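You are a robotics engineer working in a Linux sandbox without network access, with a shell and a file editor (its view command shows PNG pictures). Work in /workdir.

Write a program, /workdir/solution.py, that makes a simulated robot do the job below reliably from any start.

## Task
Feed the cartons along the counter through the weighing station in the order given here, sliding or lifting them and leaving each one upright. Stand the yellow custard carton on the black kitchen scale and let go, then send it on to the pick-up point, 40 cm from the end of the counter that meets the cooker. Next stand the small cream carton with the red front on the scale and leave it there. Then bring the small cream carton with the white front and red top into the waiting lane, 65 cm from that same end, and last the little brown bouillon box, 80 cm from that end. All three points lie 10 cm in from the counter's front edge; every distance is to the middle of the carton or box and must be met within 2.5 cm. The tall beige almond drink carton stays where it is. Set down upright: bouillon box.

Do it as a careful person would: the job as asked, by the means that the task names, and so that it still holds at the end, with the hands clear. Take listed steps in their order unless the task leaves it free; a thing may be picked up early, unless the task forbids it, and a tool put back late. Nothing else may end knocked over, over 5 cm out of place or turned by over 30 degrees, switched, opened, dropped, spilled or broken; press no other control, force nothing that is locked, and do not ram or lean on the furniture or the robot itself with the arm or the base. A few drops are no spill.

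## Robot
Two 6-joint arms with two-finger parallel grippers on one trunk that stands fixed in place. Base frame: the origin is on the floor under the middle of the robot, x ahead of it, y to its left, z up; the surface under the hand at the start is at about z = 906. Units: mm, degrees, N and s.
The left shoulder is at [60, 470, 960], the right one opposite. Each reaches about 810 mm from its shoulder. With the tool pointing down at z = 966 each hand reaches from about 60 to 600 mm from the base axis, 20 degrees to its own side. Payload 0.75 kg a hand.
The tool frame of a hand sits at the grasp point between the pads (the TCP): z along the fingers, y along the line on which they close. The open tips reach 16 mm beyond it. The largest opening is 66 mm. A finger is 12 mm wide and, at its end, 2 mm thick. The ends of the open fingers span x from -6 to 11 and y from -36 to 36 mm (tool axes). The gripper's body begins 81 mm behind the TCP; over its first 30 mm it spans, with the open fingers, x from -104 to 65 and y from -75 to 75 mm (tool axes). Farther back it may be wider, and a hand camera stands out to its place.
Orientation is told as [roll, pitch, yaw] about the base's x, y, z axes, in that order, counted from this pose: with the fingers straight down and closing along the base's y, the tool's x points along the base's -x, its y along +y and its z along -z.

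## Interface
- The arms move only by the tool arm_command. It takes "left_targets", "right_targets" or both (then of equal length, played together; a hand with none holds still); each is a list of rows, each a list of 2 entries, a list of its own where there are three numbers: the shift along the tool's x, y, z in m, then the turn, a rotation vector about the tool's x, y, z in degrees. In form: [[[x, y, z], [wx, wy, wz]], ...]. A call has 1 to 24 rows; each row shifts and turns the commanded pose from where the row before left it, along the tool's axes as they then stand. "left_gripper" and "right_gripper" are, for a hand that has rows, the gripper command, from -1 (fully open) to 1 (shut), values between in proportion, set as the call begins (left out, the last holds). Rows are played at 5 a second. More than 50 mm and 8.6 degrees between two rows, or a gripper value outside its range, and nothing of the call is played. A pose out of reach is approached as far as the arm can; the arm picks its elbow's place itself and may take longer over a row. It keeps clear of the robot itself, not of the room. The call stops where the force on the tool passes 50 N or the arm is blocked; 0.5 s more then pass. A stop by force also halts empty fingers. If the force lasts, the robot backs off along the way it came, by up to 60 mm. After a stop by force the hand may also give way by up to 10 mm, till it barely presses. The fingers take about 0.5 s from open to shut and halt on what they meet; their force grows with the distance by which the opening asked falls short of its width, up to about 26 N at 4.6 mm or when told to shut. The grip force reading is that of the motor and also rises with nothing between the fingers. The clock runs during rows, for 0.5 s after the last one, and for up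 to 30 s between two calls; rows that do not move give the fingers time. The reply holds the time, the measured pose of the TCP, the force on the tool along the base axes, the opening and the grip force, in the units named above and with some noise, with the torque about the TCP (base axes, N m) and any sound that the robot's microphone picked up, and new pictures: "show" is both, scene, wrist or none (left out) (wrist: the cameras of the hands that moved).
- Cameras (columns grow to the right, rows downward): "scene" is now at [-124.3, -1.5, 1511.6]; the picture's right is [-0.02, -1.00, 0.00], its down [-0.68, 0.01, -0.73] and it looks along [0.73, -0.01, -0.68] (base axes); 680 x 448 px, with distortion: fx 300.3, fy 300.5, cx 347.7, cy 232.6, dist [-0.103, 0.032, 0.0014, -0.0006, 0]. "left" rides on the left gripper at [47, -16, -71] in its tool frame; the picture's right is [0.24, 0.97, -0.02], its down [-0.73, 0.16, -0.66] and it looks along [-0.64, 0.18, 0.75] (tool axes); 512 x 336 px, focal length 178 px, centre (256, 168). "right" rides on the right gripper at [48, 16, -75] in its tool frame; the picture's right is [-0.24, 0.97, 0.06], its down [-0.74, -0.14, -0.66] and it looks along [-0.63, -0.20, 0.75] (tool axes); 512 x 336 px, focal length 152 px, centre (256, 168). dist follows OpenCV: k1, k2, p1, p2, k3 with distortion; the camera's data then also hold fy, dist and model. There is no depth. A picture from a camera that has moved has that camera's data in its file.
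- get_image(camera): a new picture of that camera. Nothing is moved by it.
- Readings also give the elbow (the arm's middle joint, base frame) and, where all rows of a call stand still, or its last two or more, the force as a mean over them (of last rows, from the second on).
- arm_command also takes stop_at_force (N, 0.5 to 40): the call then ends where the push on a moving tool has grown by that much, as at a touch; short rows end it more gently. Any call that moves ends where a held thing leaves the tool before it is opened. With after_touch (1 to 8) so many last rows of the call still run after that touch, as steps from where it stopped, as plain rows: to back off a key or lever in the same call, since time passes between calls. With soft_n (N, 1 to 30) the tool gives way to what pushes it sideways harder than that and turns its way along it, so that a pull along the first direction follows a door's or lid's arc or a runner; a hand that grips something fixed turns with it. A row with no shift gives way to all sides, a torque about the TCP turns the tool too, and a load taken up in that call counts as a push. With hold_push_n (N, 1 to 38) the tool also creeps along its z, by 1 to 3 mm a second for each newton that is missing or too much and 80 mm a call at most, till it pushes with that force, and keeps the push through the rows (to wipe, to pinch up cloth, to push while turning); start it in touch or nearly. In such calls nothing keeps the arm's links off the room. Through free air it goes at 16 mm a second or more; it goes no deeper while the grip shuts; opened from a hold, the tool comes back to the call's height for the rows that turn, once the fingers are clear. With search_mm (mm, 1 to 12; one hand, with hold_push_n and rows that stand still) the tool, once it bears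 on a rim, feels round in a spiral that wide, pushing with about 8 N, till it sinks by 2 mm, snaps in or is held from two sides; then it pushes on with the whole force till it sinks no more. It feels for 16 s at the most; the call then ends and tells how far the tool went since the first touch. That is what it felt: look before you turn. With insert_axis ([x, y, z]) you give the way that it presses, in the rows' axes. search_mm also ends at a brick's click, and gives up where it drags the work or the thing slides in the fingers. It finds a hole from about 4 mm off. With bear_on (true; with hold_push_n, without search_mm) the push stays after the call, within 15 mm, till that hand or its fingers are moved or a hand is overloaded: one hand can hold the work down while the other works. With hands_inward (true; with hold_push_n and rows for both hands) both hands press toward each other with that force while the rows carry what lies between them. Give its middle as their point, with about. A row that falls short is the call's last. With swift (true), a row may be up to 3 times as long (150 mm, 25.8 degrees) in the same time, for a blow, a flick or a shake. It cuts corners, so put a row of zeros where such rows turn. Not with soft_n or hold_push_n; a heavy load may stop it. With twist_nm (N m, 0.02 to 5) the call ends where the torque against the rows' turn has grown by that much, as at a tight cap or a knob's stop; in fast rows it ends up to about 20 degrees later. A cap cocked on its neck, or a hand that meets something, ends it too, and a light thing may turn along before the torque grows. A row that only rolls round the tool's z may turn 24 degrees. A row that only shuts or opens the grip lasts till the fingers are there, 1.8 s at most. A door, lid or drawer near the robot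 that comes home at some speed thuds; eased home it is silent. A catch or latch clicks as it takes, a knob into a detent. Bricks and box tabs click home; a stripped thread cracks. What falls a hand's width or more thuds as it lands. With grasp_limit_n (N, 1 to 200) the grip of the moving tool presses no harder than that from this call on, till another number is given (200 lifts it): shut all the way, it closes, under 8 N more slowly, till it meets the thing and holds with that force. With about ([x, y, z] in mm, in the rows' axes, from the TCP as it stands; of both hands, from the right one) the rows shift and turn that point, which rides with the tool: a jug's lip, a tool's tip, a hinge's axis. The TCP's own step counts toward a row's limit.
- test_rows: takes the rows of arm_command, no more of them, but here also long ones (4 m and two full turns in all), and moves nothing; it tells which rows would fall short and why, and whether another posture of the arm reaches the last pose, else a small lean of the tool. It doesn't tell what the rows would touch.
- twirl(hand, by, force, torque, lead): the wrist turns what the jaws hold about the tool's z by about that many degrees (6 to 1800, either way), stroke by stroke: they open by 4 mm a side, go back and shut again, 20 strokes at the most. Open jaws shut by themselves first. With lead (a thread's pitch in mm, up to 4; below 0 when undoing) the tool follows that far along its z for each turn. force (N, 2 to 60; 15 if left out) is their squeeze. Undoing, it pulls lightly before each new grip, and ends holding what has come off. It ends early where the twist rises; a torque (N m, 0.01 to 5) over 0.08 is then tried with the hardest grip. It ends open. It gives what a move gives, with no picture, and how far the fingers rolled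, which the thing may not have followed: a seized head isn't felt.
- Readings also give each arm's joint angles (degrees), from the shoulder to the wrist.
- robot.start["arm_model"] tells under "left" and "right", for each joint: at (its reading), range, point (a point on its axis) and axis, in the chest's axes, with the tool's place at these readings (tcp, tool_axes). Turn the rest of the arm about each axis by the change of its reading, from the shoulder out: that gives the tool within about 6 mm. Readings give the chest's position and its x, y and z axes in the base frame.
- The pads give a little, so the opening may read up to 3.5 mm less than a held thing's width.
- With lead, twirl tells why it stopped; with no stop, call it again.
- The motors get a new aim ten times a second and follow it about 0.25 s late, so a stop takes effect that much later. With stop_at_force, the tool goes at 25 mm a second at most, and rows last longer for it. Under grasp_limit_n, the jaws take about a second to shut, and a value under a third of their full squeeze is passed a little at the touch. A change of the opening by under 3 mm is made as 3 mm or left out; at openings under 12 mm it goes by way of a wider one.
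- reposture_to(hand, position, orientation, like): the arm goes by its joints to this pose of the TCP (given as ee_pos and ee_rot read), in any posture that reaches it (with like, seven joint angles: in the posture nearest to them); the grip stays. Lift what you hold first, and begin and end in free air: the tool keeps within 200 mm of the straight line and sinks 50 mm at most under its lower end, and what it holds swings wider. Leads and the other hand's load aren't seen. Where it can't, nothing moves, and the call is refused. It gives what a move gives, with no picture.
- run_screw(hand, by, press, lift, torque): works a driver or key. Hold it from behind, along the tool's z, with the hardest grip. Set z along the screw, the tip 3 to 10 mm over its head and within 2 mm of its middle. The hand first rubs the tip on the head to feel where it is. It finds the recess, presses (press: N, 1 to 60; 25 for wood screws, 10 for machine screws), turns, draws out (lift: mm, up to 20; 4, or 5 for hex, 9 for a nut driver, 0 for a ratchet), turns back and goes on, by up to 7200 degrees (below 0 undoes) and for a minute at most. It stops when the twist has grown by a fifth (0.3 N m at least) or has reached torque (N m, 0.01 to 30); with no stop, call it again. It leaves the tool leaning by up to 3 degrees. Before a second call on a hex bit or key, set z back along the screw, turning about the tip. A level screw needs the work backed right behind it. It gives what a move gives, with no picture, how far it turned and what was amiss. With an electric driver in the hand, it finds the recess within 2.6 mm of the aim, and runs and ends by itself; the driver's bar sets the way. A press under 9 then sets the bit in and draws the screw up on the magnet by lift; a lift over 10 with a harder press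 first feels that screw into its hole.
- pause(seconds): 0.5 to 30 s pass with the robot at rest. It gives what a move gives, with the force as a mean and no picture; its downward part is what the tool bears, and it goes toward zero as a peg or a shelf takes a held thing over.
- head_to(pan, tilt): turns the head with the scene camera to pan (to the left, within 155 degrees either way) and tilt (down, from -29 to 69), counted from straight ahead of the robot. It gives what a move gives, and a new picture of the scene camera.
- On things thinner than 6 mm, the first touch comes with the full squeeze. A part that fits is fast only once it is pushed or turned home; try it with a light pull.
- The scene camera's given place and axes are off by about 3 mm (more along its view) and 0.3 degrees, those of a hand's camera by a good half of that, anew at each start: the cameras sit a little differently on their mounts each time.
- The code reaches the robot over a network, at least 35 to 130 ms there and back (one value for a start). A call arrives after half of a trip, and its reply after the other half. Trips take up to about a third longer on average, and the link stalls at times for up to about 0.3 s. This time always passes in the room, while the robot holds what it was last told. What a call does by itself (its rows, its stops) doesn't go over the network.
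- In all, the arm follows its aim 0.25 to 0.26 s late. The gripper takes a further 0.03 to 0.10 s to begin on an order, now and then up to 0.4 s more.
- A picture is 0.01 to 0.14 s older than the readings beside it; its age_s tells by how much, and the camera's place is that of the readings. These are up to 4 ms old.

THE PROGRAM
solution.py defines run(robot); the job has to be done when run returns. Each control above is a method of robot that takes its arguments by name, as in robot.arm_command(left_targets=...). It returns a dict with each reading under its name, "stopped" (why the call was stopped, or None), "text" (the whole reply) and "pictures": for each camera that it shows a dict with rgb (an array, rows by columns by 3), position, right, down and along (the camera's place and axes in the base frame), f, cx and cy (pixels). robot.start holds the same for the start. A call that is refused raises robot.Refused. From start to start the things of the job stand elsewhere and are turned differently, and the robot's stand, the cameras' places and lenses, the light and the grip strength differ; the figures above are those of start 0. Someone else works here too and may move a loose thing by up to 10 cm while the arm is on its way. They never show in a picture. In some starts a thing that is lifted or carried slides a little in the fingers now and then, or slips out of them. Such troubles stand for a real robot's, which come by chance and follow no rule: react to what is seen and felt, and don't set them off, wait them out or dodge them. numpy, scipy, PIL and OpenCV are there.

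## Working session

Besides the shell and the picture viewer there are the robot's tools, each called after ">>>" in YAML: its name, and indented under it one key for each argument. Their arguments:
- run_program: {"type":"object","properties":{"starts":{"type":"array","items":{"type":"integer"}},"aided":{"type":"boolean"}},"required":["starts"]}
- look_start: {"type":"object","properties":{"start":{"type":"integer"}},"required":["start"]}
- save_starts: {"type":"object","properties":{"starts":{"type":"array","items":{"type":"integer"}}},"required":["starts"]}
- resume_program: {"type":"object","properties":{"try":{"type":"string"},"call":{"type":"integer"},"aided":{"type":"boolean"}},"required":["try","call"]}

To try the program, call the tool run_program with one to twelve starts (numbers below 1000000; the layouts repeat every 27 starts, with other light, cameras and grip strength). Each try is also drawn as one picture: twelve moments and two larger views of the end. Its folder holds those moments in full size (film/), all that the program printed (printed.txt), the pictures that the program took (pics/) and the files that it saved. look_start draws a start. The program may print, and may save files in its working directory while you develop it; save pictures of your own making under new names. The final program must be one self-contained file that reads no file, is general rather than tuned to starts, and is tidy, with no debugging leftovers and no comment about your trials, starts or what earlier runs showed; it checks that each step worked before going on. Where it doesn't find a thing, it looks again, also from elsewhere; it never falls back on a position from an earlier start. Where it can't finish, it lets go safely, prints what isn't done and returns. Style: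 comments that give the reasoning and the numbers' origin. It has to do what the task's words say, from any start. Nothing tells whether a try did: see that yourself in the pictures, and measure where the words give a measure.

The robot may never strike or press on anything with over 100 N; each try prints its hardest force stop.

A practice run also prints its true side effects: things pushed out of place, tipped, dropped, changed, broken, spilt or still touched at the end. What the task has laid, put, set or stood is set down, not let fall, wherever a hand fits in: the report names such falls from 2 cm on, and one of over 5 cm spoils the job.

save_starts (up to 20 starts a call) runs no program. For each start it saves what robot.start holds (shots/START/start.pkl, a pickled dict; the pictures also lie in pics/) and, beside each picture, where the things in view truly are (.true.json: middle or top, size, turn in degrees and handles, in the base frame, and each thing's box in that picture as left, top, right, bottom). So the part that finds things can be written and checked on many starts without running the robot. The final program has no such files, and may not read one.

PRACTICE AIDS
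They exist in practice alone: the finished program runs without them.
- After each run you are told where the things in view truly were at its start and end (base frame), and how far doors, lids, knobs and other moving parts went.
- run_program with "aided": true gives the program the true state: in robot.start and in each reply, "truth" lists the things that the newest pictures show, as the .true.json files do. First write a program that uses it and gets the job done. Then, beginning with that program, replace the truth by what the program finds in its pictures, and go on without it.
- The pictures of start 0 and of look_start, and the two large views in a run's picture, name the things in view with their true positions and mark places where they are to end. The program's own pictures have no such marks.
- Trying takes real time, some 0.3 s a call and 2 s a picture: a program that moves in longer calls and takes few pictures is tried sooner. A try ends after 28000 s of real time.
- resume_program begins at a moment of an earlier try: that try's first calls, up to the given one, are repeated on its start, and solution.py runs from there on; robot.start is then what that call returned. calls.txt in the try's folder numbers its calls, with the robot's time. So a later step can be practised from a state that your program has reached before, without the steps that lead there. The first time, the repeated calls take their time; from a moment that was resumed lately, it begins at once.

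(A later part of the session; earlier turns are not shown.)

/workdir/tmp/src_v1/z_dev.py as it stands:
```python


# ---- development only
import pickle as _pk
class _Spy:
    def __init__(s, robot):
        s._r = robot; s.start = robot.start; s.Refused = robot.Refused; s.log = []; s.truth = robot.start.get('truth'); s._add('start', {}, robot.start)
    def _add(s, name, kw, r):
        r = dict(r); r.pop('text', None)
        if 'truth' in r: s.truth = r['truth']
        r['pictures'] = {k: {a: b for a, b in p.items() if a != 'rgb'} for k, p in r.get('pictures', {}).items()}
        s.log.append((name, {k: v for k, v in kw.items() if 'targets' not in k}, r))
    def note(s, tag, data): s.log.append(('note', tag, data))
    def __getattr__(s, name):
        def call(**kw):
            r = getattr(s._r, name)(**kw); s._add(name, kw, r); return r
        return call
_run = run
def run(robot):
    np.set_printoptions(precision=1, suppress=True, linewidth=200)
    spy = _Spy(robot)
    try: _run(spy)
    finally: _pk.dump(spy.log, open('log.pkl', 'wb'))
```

```bash
cd /workdir && wc -l src/*.py && cat build.sh && cat src/a_core.py
```

```text
  356 src/a_core.py
   45 src/b_calib.py
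  276 src/c_see.py
  153 src/d_plan.py
  342 src/e_job.py
   42 src/t1.py
   83 src/t2.py
   53 src/z_dev.py
 1350 total
#!/bin/bash
# usage: build.sh part... ; joins the parts into solution.py
cd /workdir/src; cat "$@" > ../solution.py; python3 -m py_compile ../solution.py
import cv2
import numpy as np
from scipy.optimize import least_squares, minimize
from scipy.spatial.transform import Rotation

UP = np.array([0.0, 0.0, 1.0])
FINGERS_DOWN = np.diag([-1.0, 1.0, -1.0])   # the tool's axes at roll = pitch = yaw = 0


class Trouble(Exception):
    """A step did not work; the text says why."""


def turn(vector):
    """The rotation matrix of a rotation vector in radians."""
    return cv2.Rodrigues(np.asarray(vector, float))[0]


def turn_between(a, b):
    """The rotation vector, in base axes, that takes the axes a to the axes b."""
    return Rotation.from_matrix(b @ a.T).as_rotvec()


def heading(degrees):
    angle = np.radians(degrees)
    return np.stack([np.cos(angle), np.sin(angle), np.zeros_like(angle)], -1)


def bearing(vector):
    return np.degrees(np.arctan2(vector[..., 1], vector[..., 0]))


def wrap(degrees):
    return (degrees + 180) % 360 - 180


def tool_axes(pose):
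    """A pose is [x, y, z, azimuth, tilt]: the fingers close level, and point along the azimuth,
    raised by the tilt from straight down. The hand's camera is then on the near, lower side."""
    ahead, tilt = heading(pose[..., 3]), np.radians(pose[..., 4:])
    return np.stack([-np.cos(tilt) * ahead - np.sin(tilt) * UP, heading(pose[..., 3] + 90),
                     np.sin(tilt) * ahead - np.cos(tilt) * UP], -1)


# ---------------------------------------------------------------- cameras

class Camera:
    """A picture and the place from which it was taken; the columns of axes are right, down, along."""

    def __init__(self, picture, position=None, axes=None):
        self.picture = picture
        self.position = np.array(picture["position"], float) if position is None else position
        if axes is None:
            axes = Rotation.from_matrix(np.array([picture[k] for k in ("right", "down", "along")]).T).as_matrix()
        self.axes = axes
        self.focal = np.array([picture["f"], picture.get("fy", picture["f"])])
        self.middle = np.array([picture["cx"], picture["cy"]])
        self.lens = np.array(picture.get("dist", np.zeros(5)), float)
        self.size = picture["rgb"].shape[1::-1]

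    def nudged(self, error):
        """The same camera, shifted (mm) and turned (degrees) along its own axes."""
        return Camera(self.picture, self.position + self.axes @ error[:3], self.axes @ turn(np.radians(error[3:])))

    def project(self, points):
        """Pixels of points; those behind the camera land far outside the picture."""
        local = (points - self.position) @ self.axes
        flat = np.clip(local[..., :2] / np.maximum(local[..., 2:], 1e-3), -50, 50)
        if self.lens.any():
            k1, k2, p1, p2, k3 = self.lens
            x, y = flat[..., 0], flat[..., 1]
            r2 = np.minimum(x * x + y * y, 3.0)   # the lens polynomial only holds inside the picture
            gain = 1 + r2 * (k1 + r2 * (k2 + r2 * k3))
            flat = np.stack([x * gain + 2 * p1 * x * y + p2 * (r2 + 2 * x * x),
                             y * gain + 2 * p2 * x * y + p1 * (r2 + 2 * y * y)], -1)
        return np.where(local[..., 2:] > 1, flat * self.focal + self.middle, -1e4)

    def onto_level(self, pixels, z):
        """Where the pixels' rays meet the level plane at height z."""
        flat = (np.asarray(pixels, float) - self.middle) / self.focal
        if self.lens.any():
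            flat = cv2.undistortPointsIter(flat.reshape(-1, 1, 2), np.eye(3), self.lens, None, None,
                                           (cv2.TERM_CRITERIA_COUNT, 12, 0)).reshape(flat.shape)
        rays = np.concatenate([flat, np.ones_like(flat[..., :1])], -1) @ self.axes.T
        return self.position + rays * (z - self.position[2]) / rays[..., 2:]

    def sample(self, image, points):
        """An image of this camera, read at a 2-D array of points; zero outside the picture."""
        pixels = self.project(points).astype(np.float32)
        return cv2.remap(image, pixels[..., 0], pixels[..., 1], cv2.INTER_LINEAR)


# ---------------------------------------------------------------- arms

def block(xs, ys, zs):
    return np.array([[x, y, z] for x in xs for y in ys for z in zs], float)


class Arm:
    """One arm. Its true joint angles are the readings plus offsets, which the cameras find."""

    JOINTS = [0, 1, 3, 4, 5, 6]   # the model's third entry is a joint that this arm doesn't have
    # How far friction keeps each joint behind its aim (degrees); a little less than the usual,
    # so that a correction falls short rather than overshoots.
    FRICTION = np.array([0.1, 0.55, 0.42, 0.15, 0.3, 0.2])

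    def __init__(self, robot, side):
        self.robot, self.side = robot, side
        self.outward = 1 if side == "left" else -1   # the sense of a swing away from the other arm
        model = robot.start["arm_model"][side]
        chest = np.array(robot.start["chest position"])
        self.at = np.array(model["at"])[self.JOINTS]
        self.points = np.array(model["point"])[self.JOINTS] + chest
        self.hinges = np.array(model["axis"])[self.JOINTS]
        self.hinges /= np.linalg.norm(self.hinges, axis=1, keepdims=True)
        self.tcp = np.array(model["tcp"]) + chest
        self.axes = Rotation.from_matrix(np.array(model["tool_axes"]).T).as_matrix()
        self.shoulder = self.points[1]
        self.upper, self.fore, self.hand = (np.linalg.norm(a - b) for a, b in (
            (self.points[1], self.points[2]), (self.points[2], self.points[4]), (self.points[4], self.tcp)))
        self.offsets = np.zeros(6)
        self.mount_error = np.zeros(6)
        self.sag = np.zeros(6)       # aim less reading, without the friction's share
        self.sense = np.zeros(6)     # which way each joint moved last
        self.read(robot.start)
        self.aim = self.q.copy()
        tcp, axes = self.forward(self.q)[:2]
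        camera = Camera(robot.start["pictures"][side])
        self.mount = axes.T @ (camera.position - tcp), axes.T @ camera.axes

    def forward(self, q):
        """The TCP, the tool's axes, and each joint's place and axis at the joint angles q."""
        rotation, shift = np.eye(3), np.zeros(3)
        places, hinges = np.empty((6, 3)), np.empty((6, 3))
        for j, angle in enumerate(np.radians(q - self.at)):
            places[j], hinges[j] = rotation @ self.points[j] + shift, rotation @ self.hinges[j]
            rotation = rotation @ turn(self.hinges[j] * angle)
            shift = places[j] - rotation @ self.points[j]
        return rotation @ self.tcp + shift, rotation @ self.axes, places, hinges

    def inverse(self, tcp, axes, q):
        """The joint angles near q that give this pose (damped Newton steps)."""
        for _ in range(20):
            now, now_axes, places, hinges = self.forward(q)
            miss = np.r_[tcp - now, self.hand * turn_between(now_axes, axes)]
            if np.abs(miss).max() < 0.03:
                break
            jacobian = np.hstack([np.cross(hinges, now - places), self.hand * hinges]).T
            q = q + np.degrees(np.linalg.solve(jacobian.T @ jacobian + 50 * np.eye(6), jacobian.T @ miss))
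        return q

    def read(self, reply):
        # The tool's pose is told more finely than the joint angles, so the angles are taken from it.
        axes = Rotation.from_euler("xyz", reply[self.side + "_ee_rot"], degrees=True).as_matrix() @ FINGERS_DOWN
        self.q = self.inverse(np.array(reply[self.side + "_ee_pos"]), axes,
                              np.array(reply[self.side + "_joint angles"])[self.JOINTS])
        self.gap = reply[self.side + "_finger_gap"]

    def pose(self):
        tcp, axes = self.forward(self.q + self.offsets)[:2]
        azimuth = bearing(axes[:, 1]) - 90
        return np.r_[tcp, wrap(azimuth), np.degrees(np.arctan2(axes[:, 2] @ heading(azimuth), -axes[2, 2]))]

    def camera(self, picture, q):
        tcp, axes = self.forward(q + self.offsets)[:2]
        return Camera(picture, tcp + axes @ self.mount[0], axes @ self.mount[1]).nudged(self.mount_error)

    def strain(self, poses):
        """How awkward each pose is for the arm, elbow up: 0 is easy, infinite is out of the question."""
        hand = tool_axes(poses)[..., 2]
        out = poses[..., :3] - self.hand * hand - self.shoulder   # from the shoulder to the wrist
        span, level = np.linalg.norm(out, axis=-1), np.linalg.norm(out[..., :2], axis=-1)
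        slope = np.arctan2(out[..., 2], level) - np.arccos(
            np.clip((self.fore ** 2 + span ** 2 - self.upper ** 2) / (2 * self.fore * span), -1, 1))
        outward = (hand * heading(bearing(out))).sum(-1)
        bend = np.degrees(np.arccos(np.clip(outward * np.cos(slope) + hand[..., 2] * np.sin(slope), -1, 1)))
        downward = outward * np.sin(slope) - hand[..., 2] * np.cos(slope)
        twist = np.abs(wrap(poses[..., 3] - bearing(out)))
        slack = self.upper + self.fore - span
        # The wrist keeps off its singularity at 0 degrees and its limit at 126, and is never bent far upward.
        # Near full stretch the joints' friction reads as a large force on the tool and stops the arm.
        fine = (slack > 14) & (span > 200) & (level > 110) & (bend > 13) & (bend < 120) & (twist < 150)
        cost = (np.maximum(75 - slack, 0) / 20) ** 2 + (np.maximum(26 - bend, 0) / 14) ** 2 + (twist / 110) ** 2
        return np.where(fine & (downward > -0.3 * np.sin(np.radians(bend))), cost, np.inf)

    def send(self, aims, **options):
        """Plays joint aims as rows, and learns from the readings how far the joints hang behind."""
        tcp, axes = self.forward(self.aim)[:2]
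        rows = []
        for aim in aims:
            next_tcp, next_axes = self.forward(aim)[:2]
            rows.append([(axes.T @ (next_tcp - tcp) / 1000).tolist(),
                         np.degrees(axes.T @ turn_between(axes, next_axes)).tolist()])
            tcp, axes = next_tcp, next_axes
        reply = self.robot.arm_command(**{self.side + "_targets": rows}, **options)
        self.read(reply)
        if reply["stopped"]:
            self.aim = self.q.copy()   # a stop sets the commanded pose to the measured one
            raise Trouble(reply["stopped"])
        self.aim = aims[-1]
        self.sag = np.clip(self.aim - self.q - self.FRICTION * self.sense, -6, 6)
        return reply

    def follow(self, poses):
        """Moves through the true poses, one a row, leading each joint by its sag and friction."""
        q = self.q + self.offsets
        while len(poses):
            aims = []
            for pose in poses[:22]:
                step = self.inverse(pose[:3], tool_axes(pose), q) - q
                q = q + step
                self.sense = np.clip(self.sense + step / 0.15, -1, 1)
                aims += self.steps(aims[-1] if aims else self.aim,
                                   q - self.offsets + self.sag + self.FRICTION * self.sense)
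                poses = poses[1:]
                if len(aims) > 18:
                    break
            self.send(aims + aims[-1:])

    def steps(self, a, b):
        """The aims that lead from a to b within the limits of a row, 50 mm and 8.6 degrees."""
        (tcp_a, axes_a), (tcp_b, axes_b) = self.forward(a)[:2], self.forward(b)[:2]
        count = 1 + int(max(np.linalg.norm(tcp_b - tcp_a) / 48,
                            np.degrees(np.linalg.norm(turn_between(axes_a, axes_b))) / 8.2))
        return list(np.linspace(a, b, count + 1)[1:])

    def line(self, goal, step=15.0):
        """Goes straight to a pose, with `step` mm a row at the most, starting and ending gently."""
        start = self.pose()
        change = np.r_[goal[:3] - start[:3], wrap(goal[3] - start[3]), goal[4] - start[4]]
        count = int(1.5 * max(np.linalg.norm(change[:3]), 5 * np.abs(change[3:]).max()) / step) + 1
        share = np.arange(1, count + 1) / count
        self.follow(start + np.outer(share ** 2 * (3 - 2 * share), change))

    def settle(self, goal, within=1.2):
        """Corrects what friction leaves; tells how far off the hand still is."""
        for _ in range(5):
            if np.linalg.norm(self.pose()[:3] - goal[:3]) <= within:
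                break
            self.follow([goal])
        return np.linalg.norm(self.pose()[:3] - goal[:3])

    def arc(self, start, goal):
        """Poses from start to goal that swing the wrist round the shoulder instead of across it."""
        ends = []
        for pose in (start, goal):
            out = pose[:3] - self.hand * tool_axes(pose)[:, 2] - self.shoulder
            ends.append(np.array([np.hypot(*out[:2]), bearing(out), pose[2], wrap(pose[3] - bearing(out)), pose[4]]))
        change = np.abs(ends[1] - ends[0])
        length = max(change[0], change[2]) + np.radians(change[1]) * (max(ends[0][0], ends[1][0]) + 100)
        count = int(max(length / 40, (change[1] + change[3]) / 7, change[4] / 6)) + 1
        return np.array([self.polar(*step) for step in np.linspace(*ends, count + 1)[1:]])

    def polar(self, radius, swing, z, twist=0.0, tilt=0.0):
        """The pose with the wrist at that radius and bearing from the shoulder, and the TCP at that height."""
        tcp = self.shoulder + radius * heading(swing) + self.hand * np.sin(np.radians(tilt)) * heading(swing + twist)
        return np.array([tcp[0], tcp[1], z, swing + twist, tilt])

    def grip(self, value, force=200):
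        self.send([self.aim] * 7, **{self.side + "_gripper": value}, grasp_limit_n=force)

    def holds(self, kind):
        """Whether the opening is that of a cap (27 mm) or the box (24 mm); the pads give by up to 3.5 mm."""
        return 19 < self.gap < 30

    def solids(self):
        """Convex pieces that enclose the arm, for masking it out of pictures."""
        tcp, axes, places, _ = self.forward(self.q + self.offsets)
        cube = block(*[(-1, 1)] * 3)
        links = [np.vstack([a + cube * radius, b + cube * radius]) for a, b, radius in (
            (places[0], places[1], 60), (places[1], places[2], 55), (places[2], places[4], 38),
            (places[4], places[5], 32))]
        return links + [tcp + piece @ axes.T for piece in self.gripper()]

    def gripper(self):
        """Fingers, rail and the two camera brackets as convex pieces in the tool's frame."""
        half = self.gap / 2
        fingers = [np.vstack([block((-7, 8), (s * half, s * (half + 3)), (17,)),
                              block((-27, 30), (s * half, s * (half + 26)), (-42, -81))]) for s in (-1, 1)]
        return fingers + [block((-32, 32), (-78, 78), (-75, -112)), block((-106, 0), (-25, 25), (-75, -135)),
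                          self.mount[0] + block(*[(-12, 12)] * 3)]


def outline(camera, solids):
    """A mask of the pixels that the convex solids cover; parts behind the camera are cut off."""
    mask = np.zeros(camera.size[::-1], np.uint8)
    for solid in solids:
        pairs = solid[:, None, None] + (solid[None] - solid[:, None])[:, :, None] * np.linspace(0, 1, 8)[:, None]
        points = pairs.reshape(-1, 3)
        points = points[(points - camera.position) @ camera.axes[:, 2] > 3]
        if len(points):
            cv2.fillConvexPoly(mask, cv2.convexHull(camera.project(points).round().astype(np.int32)), 1)
    return mask


# ---------------------------------------------------------------- the granite as a calibration target

GRAIN = 2.0    # mm a cell of the counter's top view, about one pixel of the scene camera
PATCH = 10     # half the side of a compared patch, in cells


def top_view(camera, image, corner, shape, z):
    """An image laid onto the level z, cell [i, j] at corner + GRAIN * (i, j)."""
    i, j = (np.mgrid[:2 * shape[0], :2 * shape[1]] - 0.5) * GRAIN / 2
    fine = camera.sample(image, np.stack([corner[0] + i, corner[1] + j, np.full(i.shape, z)], -1))
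    return cv2.resize(fine, shape[::-1], interpolation=cv2.INTER_AREA)


def log_grey(camera):
    return np.log(cv2.cvtColor(camera.picture["rgb"], cv2.COLOR_RGB2GRAY).astype(np.float32) + 15)


def speckle(camera, corner, shape, z, blur):
    """The granite's pattern, free of the light on it."""
    view = top_view(camera, log_grey(camera), corner, shape, z)
    return cv2.GaussianBlur(view, (0, 0), blur) - cv2.GaussianBlur(view, (0, 0), 6)


def match_granite(scene, scene_clear, hand, hand_clear, z, reach):
    """Pixels of a scene and a hand picture that show the same spots of the counter, or None.
    Patches are sought up to `reach` cells away, then nearer, each time from a better camera."""
    shape = (400, 400)
    corner = hand.position[:2] + 120 * heading(bearing(hand.axes[:, 2]))[:2] - GRAIN * shape[0] / 2
    wanted = speckle(scene, corner, shape, z, 0.5)
    usable = top_view(scene, scene_clear, corner, shape, z) > 0.99
    error = np.zeros(6)
    for seek in (reach, 8, 4):
        camera = hand.nudged(error)
        seen = speckle(camera, corner, shape, z, 1.2)
        clear = (top_view(camera, hand_clear, corner, shape, z) > 0.99) & usable
        clear = cv2.erode(clear.astype(np.uint8), np.ones((2 * PATCH + 1,) * 2))
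        wide = PATCH + seek
        spots, pixels = [], []
        for i, j in wide + 8 * np.argwhere(clear[wide:-wide:8, wide:-wide:8]):
            spot = np.r_[corner + GRAIN * np.array([i, j]), z]
            if np.linalg.norm(spot - camera.position) > 450:   # farther off the hand's pixels are too coarse
                continue
            fit = cv2.matchTemplate(wanted[i - wide:i + wide + 1, j - wide:j + wide + 1],
                                    seen[i - PATCH:i + PATCH + 1, j - PATCH:j + PATCH + 1], cv2.TM_CCOEFF_NORMED)
            _, best, _, (b, a) = cv2.minMaxLoc(fit)
            if best > 0.55 and 0 < a < 2 * seek and 0 < b < 2 * seek:
                peak = [k - seek + (low - high) / (2 * (low + high - 2 * best) - 1e-9) for k, low, high in (
                    (a, fit[a - 1, b], fit[a + 1, b]), (b, fit[a, b - 1], fit[a, b + 1]))]
                spots.append(spot + GRAIN * np.r_[peak, 0])
                pixels.append(camera.project(spot))
        if len(spots) < 15:
            return None
        spots, pixels = np.array(spots), np.array(pixels)
        for tolerance in (8, 3, 1):   # pixels; wrong matches lose their weight step by step
            error = least_squares(lambda e: np.r_[(hand.nudged(e).project(spots) - pixels).ravel(), e[:3] / 10],
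                                  error, loss="cauchy", f_scale=tolerance).x
    good = np.flatnonzero(np.linalg.norm(hand.nudged(error).project(spots) - pixels, axis=1) < 1.0)
    if len(good) < max(40, 0.6 * len(spots)):
        return None
    good = good[np.linspace(0, len(good) - 1, 40).astype(int)]
    return scene.project(spots[good]), pixels[good]
```

```bash
cd /workdir && cat src/b_calib.py src/z_dev.py
```

```text
class Calibration:
    """Finds the counter's height, the scene camera's error and the arms' errors together, from spots of
    granite that both the scene camera and a hand's camera have seen."""

    LEVEL = 910.0   # the counter is about this high in the base frame, give or take a centimetre
    # The errors to be expected, in mm and degrees, from the robot's description.
    SCENE_SPREAD = np.array([3, 3, 6, 0.3, 0.3, 0.3, 8])
    ARM_SPREAD = np.array([0.7, 1, 1, 3, 3, 3, 2, 2, 4, 0.2, 0.2, 0.2])

    def __init__(self):
        self.scene_error, self.level = np.zeros(6), self.LEVEL
        self.views = []

    def scene_camera(self, picture):
        return Camera(picture).nudged(self.scene_error)

    def add(self, arm, picture, scene_picture, scene_clear):
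        """Takes in a hand's picture; tells whether the granite was recognised in it."""
        hand = arm.camera(picture, arm.q)
        hand_clear = 1 - outline(hand, arm.solids()[-5:-1]).astype(np.float32)
        known = sum(view[0] is arm for view in self.views) >= 2
        pairs = match_granite(self.scene_camera(scene_picture), scene_clear, hand, hand_clear, self.level,
                              10 if known else 30)
        if pairs is not None:
            self.views.append((arm, picture, arm.q.copy(), scene_picture, *pairs))
        return pairs is not None

    def fit(self, arm, with_scene):
        """Least squares over the arm's views; the scene's part is kept once things have been located by it."""
        views = [view[1:] for view in self.views if view[0] is arm]

        def misses(x):
            arm.offsets, arm.mount_error = x[:6], x[6:12]
            if with_scene:
                self.scene_error, self.level = x[12:18], self.LEVEL + x[18]
            # The spots of one view share its errors, so each counts as if it were 2 pixels unsure.
            parts = [(arm.camera(picture, q).project(self.scene_camera(scene).onto_level(spots, self.level))
                      - pixels).ravel() / 2 for picture, q, scene, spots, pixels in views]
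            return np.concatenate(parts + [x / spread])

        spread = np.r_[self.ARM_SPREAD, self.SCENE_SPREAD][:19 if with_scene else 12]
        start = np.r_[arm.offsets, arm.mount_error, self.scene_error, self.level - self.LEVEL][:len(spread)]
        return misses(least_squares(misses, start, x_scale=spread, max_nfev=8).x)


# ---- development only
import pickle as _pk, time as _tm, traceback as _tb
class _Spy:
    def __init__(s, robot):
        s._r = robot; s.start = robot.start; s.Refused = robot.Refused; s.log = []; s.truth = robot.start.get('truth'); s._add('start', {}, robot.start); s.n = 0
    def _add(s, name, kw, r):
        r = dict(r); r.pop('text', None)
        if 'truth' in r: s.truth = r['truth']
        r['pictures'] = {k: {a: b for a, b in p.items() if a != 'rgb'} for k, p in r.get('pictures', {}).items()}
        s.log.append((name, {k: v for k, v in kw.items() if 'targets' not in k}, r))
    def note(s, tag, data): s.log.append(('note', tag, data))
    def __getattr__(s, name):
        def call(**kw):
            r = getattr(s._r, name)(**kw); s.n += 1; s._add(name, kw, r); return r
        return call
_run = run
def run(robot):
    np.set_printoptions(precision=1, suppress=True, linewidth=200)
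    spy = _Spy(robot); T = []; J = []
    def say(*a): T.append(f'{spy.n:3d} ' + ' '.join(str(x) for x in a))
    def wrap_(cls, name, after, before=None):
        f = getattr(cls, name)
        def g(s, *a, **k):
            b = before(s, *a, **k) if before else None
            try: r = f(s, *a, **k)
            except Exception as e: say('EXC in', name, repr(e)[:150]); raise
            after(s, r, b, *a, **k); return r
        setattr(cls, name, g)
    uv = lambda j, p: np.r_[j.counter.measure(p), p[2] - j.counter.corner[2], p[3:]].round().astype(int)
    show = lambda j: ' '.join(f'{k.name[:3]}{uv(j, p)}' for k, p in j.places.items())
    wrap_(Job, '__init__', lambda s, r, b, *a: J.append(s))
    wrap_(Arm, 'send', lambda s, r, b, aims, **o: spy.note('send', dict(side=s.side, aims=np.array(aims), q0=b[0], aim0=b[1], q=s.q.copy(), sense=s.sense.copy(), gap=s.gap, off=s.offsets.copy(), force=r[s.side + '_wrist_force'], o=o)), lambda s, *a, **k: (s.q.copy(), s.aim.copy()))
    wrap_(Arm, 'settle', lambda s, r, b, g, w=1.2: say('   settle', b[0], '->', (s.pose() - g)[:3], spy.n - b[1]), lambda s, g, w=1.2: ((s.pose() - g)[:3], spy.n))
    wrap_(Job, 'search', lambda s, r, b, l: say('search', len(l), show(s), f'{_tm.process_time() - b:.0f}s'), lambda *a: _tm.process_time())
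    wrap_(Job, 'recheck', lambda s, r, b, l, *a: say('  recheck', *[f"{k.name[:3]}{(s.places[k] - p)[[0, 1, 3]].round().astype(int) if k in s.places else ' LOST'}" for k, p in b.items() if s.places.get(k) is not p]), lambda s, *a: dict(s.places))
    wrap_(Job, 'calibrate', lambda s, r, b, a: say('calib', a.side, sum(v[0] is a for v in s.calibration.views), 'level', round(s.calibration.level, 1), a.offsets, a.mount_error, s.calibration.scene_error))
    wrap_(Planner, 'plan', lambda s, m, b, *a, **k: say('PLAN', m.kind.name[:5], m.arm.side, 'tilt', m.tilt, 'az', np.round(m.azimuths), 'via', uv(J[0], m.via)[:2], 'goal', uv(J[0], m.goal), 'lift', m.lift, f'{_tm.process_time() - b:.0f}s'), lambda *a, **k: _tm.process_time())
    wrap_(Job, 'pick', lambda s, r, b, m: say(' pick', r, 'gap', m.arm.gap))
    wrap_(Job, 'deliver', lambda s, r, b, k, w: say('DELIVERED', k.name[:5], w, round(s.miss(k, w), 1)))
    wrap_(Job, 'review', lambda s, r, b: say('REVIEW', [round(s.miss(*x), 1) for x in STEPS[1:]], show(s), 'corner', s.counter.corner, round(s.counter.yaw, 2)))
    wrap_(Look, '__init__', lambda s, r, b, c, h, g: spy.note('look', dict(pos=c.position, axes=c.axes, given=c.picture['position'], mask=np.packbits(h), granite=g, n=spy.n, places={k.name: p for k, p in J[0].places.items()}, counter=(J[0].counter.corner, J[0].counter.yaw))))
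    _refine = refine
    def ref(looks, kind, place, others=(), free_height=False):
        r = _refine(looks, kind, place, others, free_height)
        if free_height: say('  near', r[0] - place, round(r[1]), round(r[2], 2), round(share_seen(looks[0], kind, r[0], others), 2))
        return r
    globals()['refine'] = ref
    try: _run(spy)
    except Exception: print(_tb.format_exc()[-900:])
    finally:
        _pk.dump(spy.log, open('log.pkl', 'wb')); open('trace.txt', 'w').write('\n'.join(T) + '\n')
```

```bash
cd /workdir && cat src/e_job.py
```

```text
# ---------------------------------------------------------------- the job

CREAMS = (RED_CREAM, WHITE_CREAM)
NEEDED = (CUSTARD, *CREAMS, BOUILLON, SCALE)
PAN = "the scale"
# From the task: what goes where, in order; a number is the distance from the cooker's end, 100 mm in from the edge.
STEPS = [(CUSTARD, PAN), (CUSTARD, 400), (RED_CREAM, PAN), (WHITE_CREAM, 650), (BOUILLON, 800)]


class Job:
    PARK = 1180.0   # the TCP's height when it is to be out of the way: over every carton and the pot on the cooker
    FOUND = 0.36    # a thing counts as seen with this share of its contrast; in plain view it has 0.5 to 0.8

    def __init__(self, robot):
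        self.robot = robot
        self.left, self.right = self.arms = Arm(robot, "left"), Arm(robot, "right")
        self.calibration = Calibration()
        self.counter = self.planner = self.backdrop = None
        self.granite = {}   # the counter's mean colour in each camera
        self.places = {}    # where each kind of thing was last seen

    # ------------------------------------------------------------ pictures

    def scene_shot(self, picture=None):
        """The scene camera with a new picture, and what the arms hide of it."""
        picture = picture or self.robot.get_image(camera="scene")["pictures"]["scene"]
        camera = self.calibration.scene_camera(picture)
        return camera, outline(camera, self.left.solids() + self.right.solids())

    def hand_shot(self, arm):
        reply = self.robot.get_image(camera=arm.side)
        arm.read(reply)
        camera = arm.camera(reply["pictures"][arm.side], arm.q)
        return camera, outline(camera, arm.solids()[-5:-1])

    def scene_look(self):
        return Look(*self.scene_shot(), self.granite["scene"])

    def hand_look(self, arm):
        return Look(*self.hand_shot(arm), self.granite[arm.side])

    def granite_colour(self, shots):
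        spots = self.counter.point(*np.mgrid[50:1000:5, 20:250:5])
        return np.median(np.vstack([camera.sample(camera.picture["rgb"], spots)[camera.sample(1 - hidden, spots) > 0]
                                    for camera, hidden in shots]), 0)

    # ------------------------------------------------------------ finding things

    def others(self, *but):
        return [kind.solid(place) for kind, place in self.places.items() if kind not in (*but, SCALE, BLENDER)]

    def standing(self, kind, place):
        """The place, with the foot on whatever lies under it."""
        z = self.counter.corner[2] if kind is SCALE else self.planner.ground(place[:3])
        return np.r_[place[:2], z, place[3]]

    def fits(self, looks, kind, guesses):
        """The guesses, refined in all looks: those that are free spots of the counter, the strongest first."""
        good = []
        for guess in guesses:
            place, strength, share = refine(looks, kind, self.standing(kind, guess), self.others(kind))
            u, v = self.counter.measure(place)
            taken = any(np.linalg.norm((place - there)[:2]) < kind.half.min() + other.half.min() - 12
                        for other, there in self.places.items() if SCALE not in (kind, other) and other is not kind)
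            least = (0.2, 8) if kind is ALMOND else (self.FOUND, 12)   # the pale carton hardly stands out from the wall
            if share > least[0] and strength > least[1] and 30 < u < 1130 and 0 < v < 600 and not taken:
                good.append((strength, self.standing(kind, place)))
        return sorted(good, key=lambda fit: -fit[0])

    def search(self, looks):
        """Seeks every thing whose place isn't known, all over the counter."""
        def guesses(kind):
            found = []
            for look in looks:
                spacing = 120 if look.camera.position[2] > self.PARK + 200 else 80
                seeds = self.counter.point(*np.mgrid[130:1130:spacing, 60:570:spacing]).reshape(-1, 3)
                found += candidates(look, kind, seeds, spacing, 4)
            return found

        for kind in (SCALE, CUSTARD, *CREAMS, BOUILLON, BLENDER, ALMOND):
            if kind in self.places:
                continue
            if kind in CREAMS and not any(cream in self.places for cream in CREAMS):
                # The two look much alike from the side, so each is tried at every spot and the best pair is taken.
                spots = [place + [0, 0, 0, yaw] for cream in CREAMS for place in guesses(cream) for yaw in (0, 90)]
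                reds, whites = (self.fits(looks, cream, spots) for cream in CREAMS)
                pairs = [(red[0] + white[0], red[1], white[1]) for red in reds for white in whites
                         if np.linalg.norm((red[1] - white[1])[:2]) > 45]
                if pairs:
                    self.places.update(zip(CREAMS, max(pairs, key=lambda pair: pair[0])[1:]))
            elif kind is not WHITE_CREAM or RED_CREAM in self.places:
                for _, place in self.fits(looks, kind, guesses(kind))[:1]:
                    self.places[kind] = place

    def recheck(self, looks, kinds=NEEDED):
        """Measures anew the things that the looks show, and forgets those that are no longer where they were."""
        for kind in [kind for kind in kinds if kind in self.places]:
            place = self.places[kind]
            showing = [look for look in looks if in_view(look, kind, place, self.others(kind))]
            if showing:
                fits = self.fits(showing, kind, [place]) or self.fits(
                    showing, kind, candidates(showing[0], kind, [place[:3]], 60, 3))
                if fits:
                    self.places[kind] = fits[0][1]
                else:
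                    del self.places[kind]

    def missing(self):
        return [kind for kind in NEEDED if kind not in self.places]

    def find_missing(self, looks=()):
        """Seeks lost things in the looks at hand, then with the arms out of the way, then from the right hand."""
        if self.missing() and looks:
            self.search(looks)
        if self.missing():
            for arm in self.arms:
                self.park(arm)
            looks = [self.scene_look()]
            self.recheck(looks)
            self.search(looks)
        for u in (850, 600, 1000, 400):
            pose = np.r_[self.counter.point(u, -60) + 240 * UP, self.counter.yaw + 90, 15]
            if self.missing() and self.right.strain(pose) < 4:
                self.travel(self.right, pose)
                self.search([self.scene_look(), self.hand_look(self.right)])
        if self.missing():
            raise Trouble("not found standing: " + ", ".join(kind.name for kind in self.missing()))

    # ------------------------------------------------------------ getting ready

    def prepare(self):
        """Finds the counter, calibrates the scene camera and the right arm, and finds the things."""
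        for arm in self.arms:
            arm.line(np.r_[arm.pose()[:2], max(arm.pose()[2], self.PARK), arm.pose()[3:]], 40)
            self.park(arm)
        for pan in (0, -35, 30, -65):
            shot = self.scene_shot(self.robot.head_to(pan=pan, tilt=45)["pictures"]["scene"])
            self.counter = find_counter(*shot, self.calibration.level)
            if self.counter:
                break
        else:
            raise Trouble("the counter's front edge and end were not found")
        # Half way between both ends of the counter, the head has all of it in one picture.
        pan = bearing(self.counter.point(np.array([0.0, 1050.0]), 100) - shot[0].position).mean()
        camera, hidden = self.backdrop = self.scene_shot(self.robot.head_to(pan=pan, tilt=45)["pictures"]["scene"])
        self.counter = find_counter(camera, hidden, self.calibration.level) or self.counter
        self.planner = Planner(self.counter, self.places)
        self.granite["scene"] = self.granite_colour([self.backdrop])
        self.search([Look(camera, hidden, self.granite["scene"])])
        looks = self.calibrate(self.right)
        # With the camera's error known, the counter and the things are measured once more.
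        camera = self.calibration.scene_camera(camera.picture)
        self.counter = find_counter(camera, hidden, self.calibration.level) or find_counter(
            self.calibration.scene_camera(shot[0].picture), shot[1], self.calibration.level)
        if not self.counter:
            raise Trouble("the counter's front edge and end were lost")
        self.planner = Planner(self.counter, self.places)
        self.places.clear()
        self.search([Look(camera, hidden, self.granite["scene"])] + looks)
        self.find_missing([self.scene_look()])

    def calibrate(self, arm):
        """Shows the hand's camera the bare front of the counter from poses that differ in every joint. The first
        five are usually enough. Gives the looks that face the things."""
        ahead = bearing(self.counter.point(515 - 165 * arm.outward, 250) - arm.shoulder)
        inward, shots = -arm.outward, []
        for radius, swing, height, twist, tilt in (
                (395, 0, 240, 0, -5), (455, 20, 200, -40, 5), (465, 25, 200, 0, 50), (400, 15, 200, 55, 10),
                (250, -10, 210, 15, 30), (330, 25, 230, -15, 15), (420, 35, 210, 20, 0), (300, 5, 200, 35, 0)):
            pose = arm.polar(radius, ahead + inward * swing, self.calibration.level + height, inward * twist, tilt)
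            if len(shots) < 5 and self.planner.cost(arm, pose[None]) < 3:
                self.travel(arm, pose)
                camera, hidden = self.hand_shot(arm)
                if self.calibration.add(arm, camera.picture, self.backdrop[0].picture, self.bare_counter()):
                    self.calibration.fit(arm, with_scene=arm is self.right)
                    shots.append((camera.picture, arm.q.copy(), hidden))
        if len(shots) < 3:
            raise Trouble(f"the {arm.side} arm could not be calibrated on the counter")
        shots = [(arm.camera(picture, q), hidden) for picture, q, hidden in shots]
        self.granite[arm.side] = self.granite_colour(shots)
        return [Look(*shot, self.granite[arm.side]) for shot in shots
                if abs(wrap(bearing(shot[0].axes[:, 2]) - self.counter.yaw - 90)) < 45]

    def bare_counter(self):
        return 1 - self.backdrop[1].astype(np.float32)

    # ------------------------------------------------------------ moving the empty hands

    def drawn_in(self, arm, pose):
        """A pose close to the shoulder and high up, on the bearing of the given one."""
        return arm.polar(200, bearing(pose[:3] - arm.hand * tool_axes(pose)[:, 2] - arm.shoulder), self.PARK)

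    def park(self, arm):
        goal = arm.polar(200, 45 if arm is self.left else -90, self.PARK)
        if np.linalg.norm(arm.pose()[:3] - goal[:3]) > 50:
            self.go_through(arm, [self.drawn_in(arm, arm.pose()), goal])

    def go_through(self, arm, stops):
        stops = [arm.pose()] + stops
        arm.follow(np.vstack([arm.arc(a, b) for a, b in zip(stops, stops[1:])]))

    def travel(self, arm, goal):
        """Takes the hand to a pose over the counter: directly if that way is clear, else drawn in."""
        self.park(self.left if arm is self.right else self.right)
        now = arm.pose()
        ways = [[goal], [self.drawn_in(arm, goal), goal], [self.drawn_in(arm, now), self.drawn_in(arm, goal), goal]]

        def cost(way):
            poses = np.vstack([arm.arc(a, b) for a, b in zip([now] + way, way)])
            stray = self.counter.measure(now)[0] > 1050   # beyond lie the microwave and the other counter
            return self.planner.cost(arm, poses) + len(way) + 20 * (stray and len(way) == 1)

        self.go_through(arm, min(ways, key=cost))

    # ------------------------------------------------------------ moving a thing

    def goal(self, where, arm=None):
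        """The goal's point. An arm at a stretch aims up to 12 mm short of the middle of the 140 mm pan."""
        if where is not PAN:
            return self.counter.point(where, 100)
        scale = self.places[SCALE]
        pan = scale[:3] + 18 * heading(scale[3] + 90) + SCALE.height * UP   # the display takes up the front
        if arm is None:
            return pan
        out = pan - arm.shoulder
        return pan - np.clip(np.hypot(*out[:2]) - 670, 0, 12) * heading(bearing(out))

    def miss(self, kind, where):
        return np.linalg.norm((self.places[kind][:3] - self.goal(where))[:2])

    def deliver(self, kind, where):
        """Moves a thing until it is seen standing at its goal, well within the 25 mm that are allowed."""
        carries = 0
        for _ in range(12):
            self.find_missing()
            if self.miss(kind, where) < (20 if where is PAN or carries > 2 else 12):
                return
            fees = {arm: 0 if arm.side in self.granite else 1.5 for arm in self.arms}
            move = self.planner.plan(fees, kind, lambda arm: self.goal(where, arm), relay=carries < 3)
            if move.arm.side not in self.granite:
                self.calibrate(move.arm)
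            if self.pick(move):
                carries += 1
                self.carry(move)
        raise Trouble(f"the {kind.name} did not get to its place")

    def pick(self, move):
        """Goes in for the grip, looking twice on the way. False, with the hand clear, if things weren't as planned."""
        arm, kind = move.arm, move.kind

        def pose(place, away):
            azimuth = move.azimuths[0] + (0 if kind.capped else wrap(2 * (place - planned[kind])[3]) / 2)
            return approach(kind, place, azimuth, move.tilt, away)

        planned = dict(self.places)
        self.travel(arm, pose(planned[kind], FAR))
        far, scene = self.hand_look(arm), self.scene_look()
        self.recheck([scene, far], [other for other in NEEDED if other is not kind])
        self.recheck([far], [kind])
        self.find_missing([scene, far])
        if any(np.linalg.norm((self.places[other] - planned[other])[:2]) > 15 for other in NEEDED):
            return False
        place = self.places[kind]
        arm.line(pose(place, NEAR), 20)
        near = self.hand_look(arm)
        seen = refine([near, far], kind, place, self.others(kind), free_height=kind.capped)[0]
        if share_seen(near, kind, seen, self.others(kind)) > 0.3 and np.linalg.norm((seen - place)[:3]) < 12:
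            arm.line(pose(seen, 0.05), 12)
            if arm.settle(pose(seen, 0), 1.5) < 5:
                # The hard cap takes the full squeeze; the thin box gets what its few grams need.
                arm.grip(1, 200 if kind.capped else 6)
                if arm.holds(kind):
                    self.places[kind] = self.standing(kind, seen)
                    return True
        self.let_go(move, pose(place, FAR))
        return False

    def carry(self, move):
        """Lifts the thing just clear, takes it along its route, sets it down and looks where it stands."""
        arm, kind, start = move.arm, move.kind, self.places[move.kind]
        grip = arm.pose()
        feet, azimuths = self.planner.route(move, start)
        azimuths += wrap(grip[3] - azimuths[0])
        poses = np.array([approach(kind, foot, azimuth, grip[4]) for foot, azimuth in zip(feet, azimuths)])
        poses[:, 2] += grip[2] - approach(kind, start, grip[3], grip[4])[2]
        down = poses[-1] - np.r_[0, 0, move.lift + 1, 0, 0]
        try:
            arm.line(np.r_[grip[:2], poses[0, 2], grip[3:]], 6)
            arm.settle(np.r_[grip[:2], poses[0, 2], grip[3:]], 3)
            for part in np.array_split(poses[1:], 1 + len(poses) // 12):
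                arm.follow(part)
            arm.settle(poses[-1], 3)
            arm.line(down, 6)
            arm.settle(down, 2)
        except Trouble as trouble:
            print(f"Carrying the {kind.name} was cut short: {trouble}")
            now = arm.pose()
            if arm.holds(kind):
                arm.line(np.r_[now[:2], down[2] - move.goal[2] + self.planner.ground(now[:3]), now[3:]], 6)
        now = arm.pose()
        foot = now[:3] - approach(kind, np.zeros(3), now[3], now[4])[:3]
        self.places[kind] = self.standing(kind, np.r_[foot, start[3] + now[3] - grip[3]])
        self.let_go(move, approach(kind, foot, now[3], now[4], FAR))

    def let_go(self, move, back):
        """Opens the hand, draws it back, and looks where the thing stands."""
        move.arm.grip(-1)
        move.arm.line(back, 20)
        look = self.hand_look(move.arm)
        self.recheck([look], [move.kind])
        self.find_missing([look])

    def review(self):
        """With the hands clear, sees whether every thing is still in its place, and puts back what isn't."""
        for _ in range(3):
            for arm in self.arms:
                self.park(arm)
            look = self.scene_look()
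            self.recheck([look])
            self.find_missing([look])
            astray = [step for step in STEPS[1:] if self.miss(*step) > 21]
            if not astray:
                return
            for step in astray:
                self.deliver(*step)
        raise Trouble("not every thing stayed in its place")


def run(robot):
    job, done = Job(robot), 0
    try:
        job.prepare()
        for step in STEPS:
            job.deliver(*step)
            done += 1
        job.review()
    except (Trouble, robot.Refused) as trouble:
        print(f"Stopped: {trouble}.")
        for kind, where in STEPS[done:]:
            print(f"Not done: {kind.name} to {where if where is PAN else f'the point {where} mm from the cooker'}.")
```

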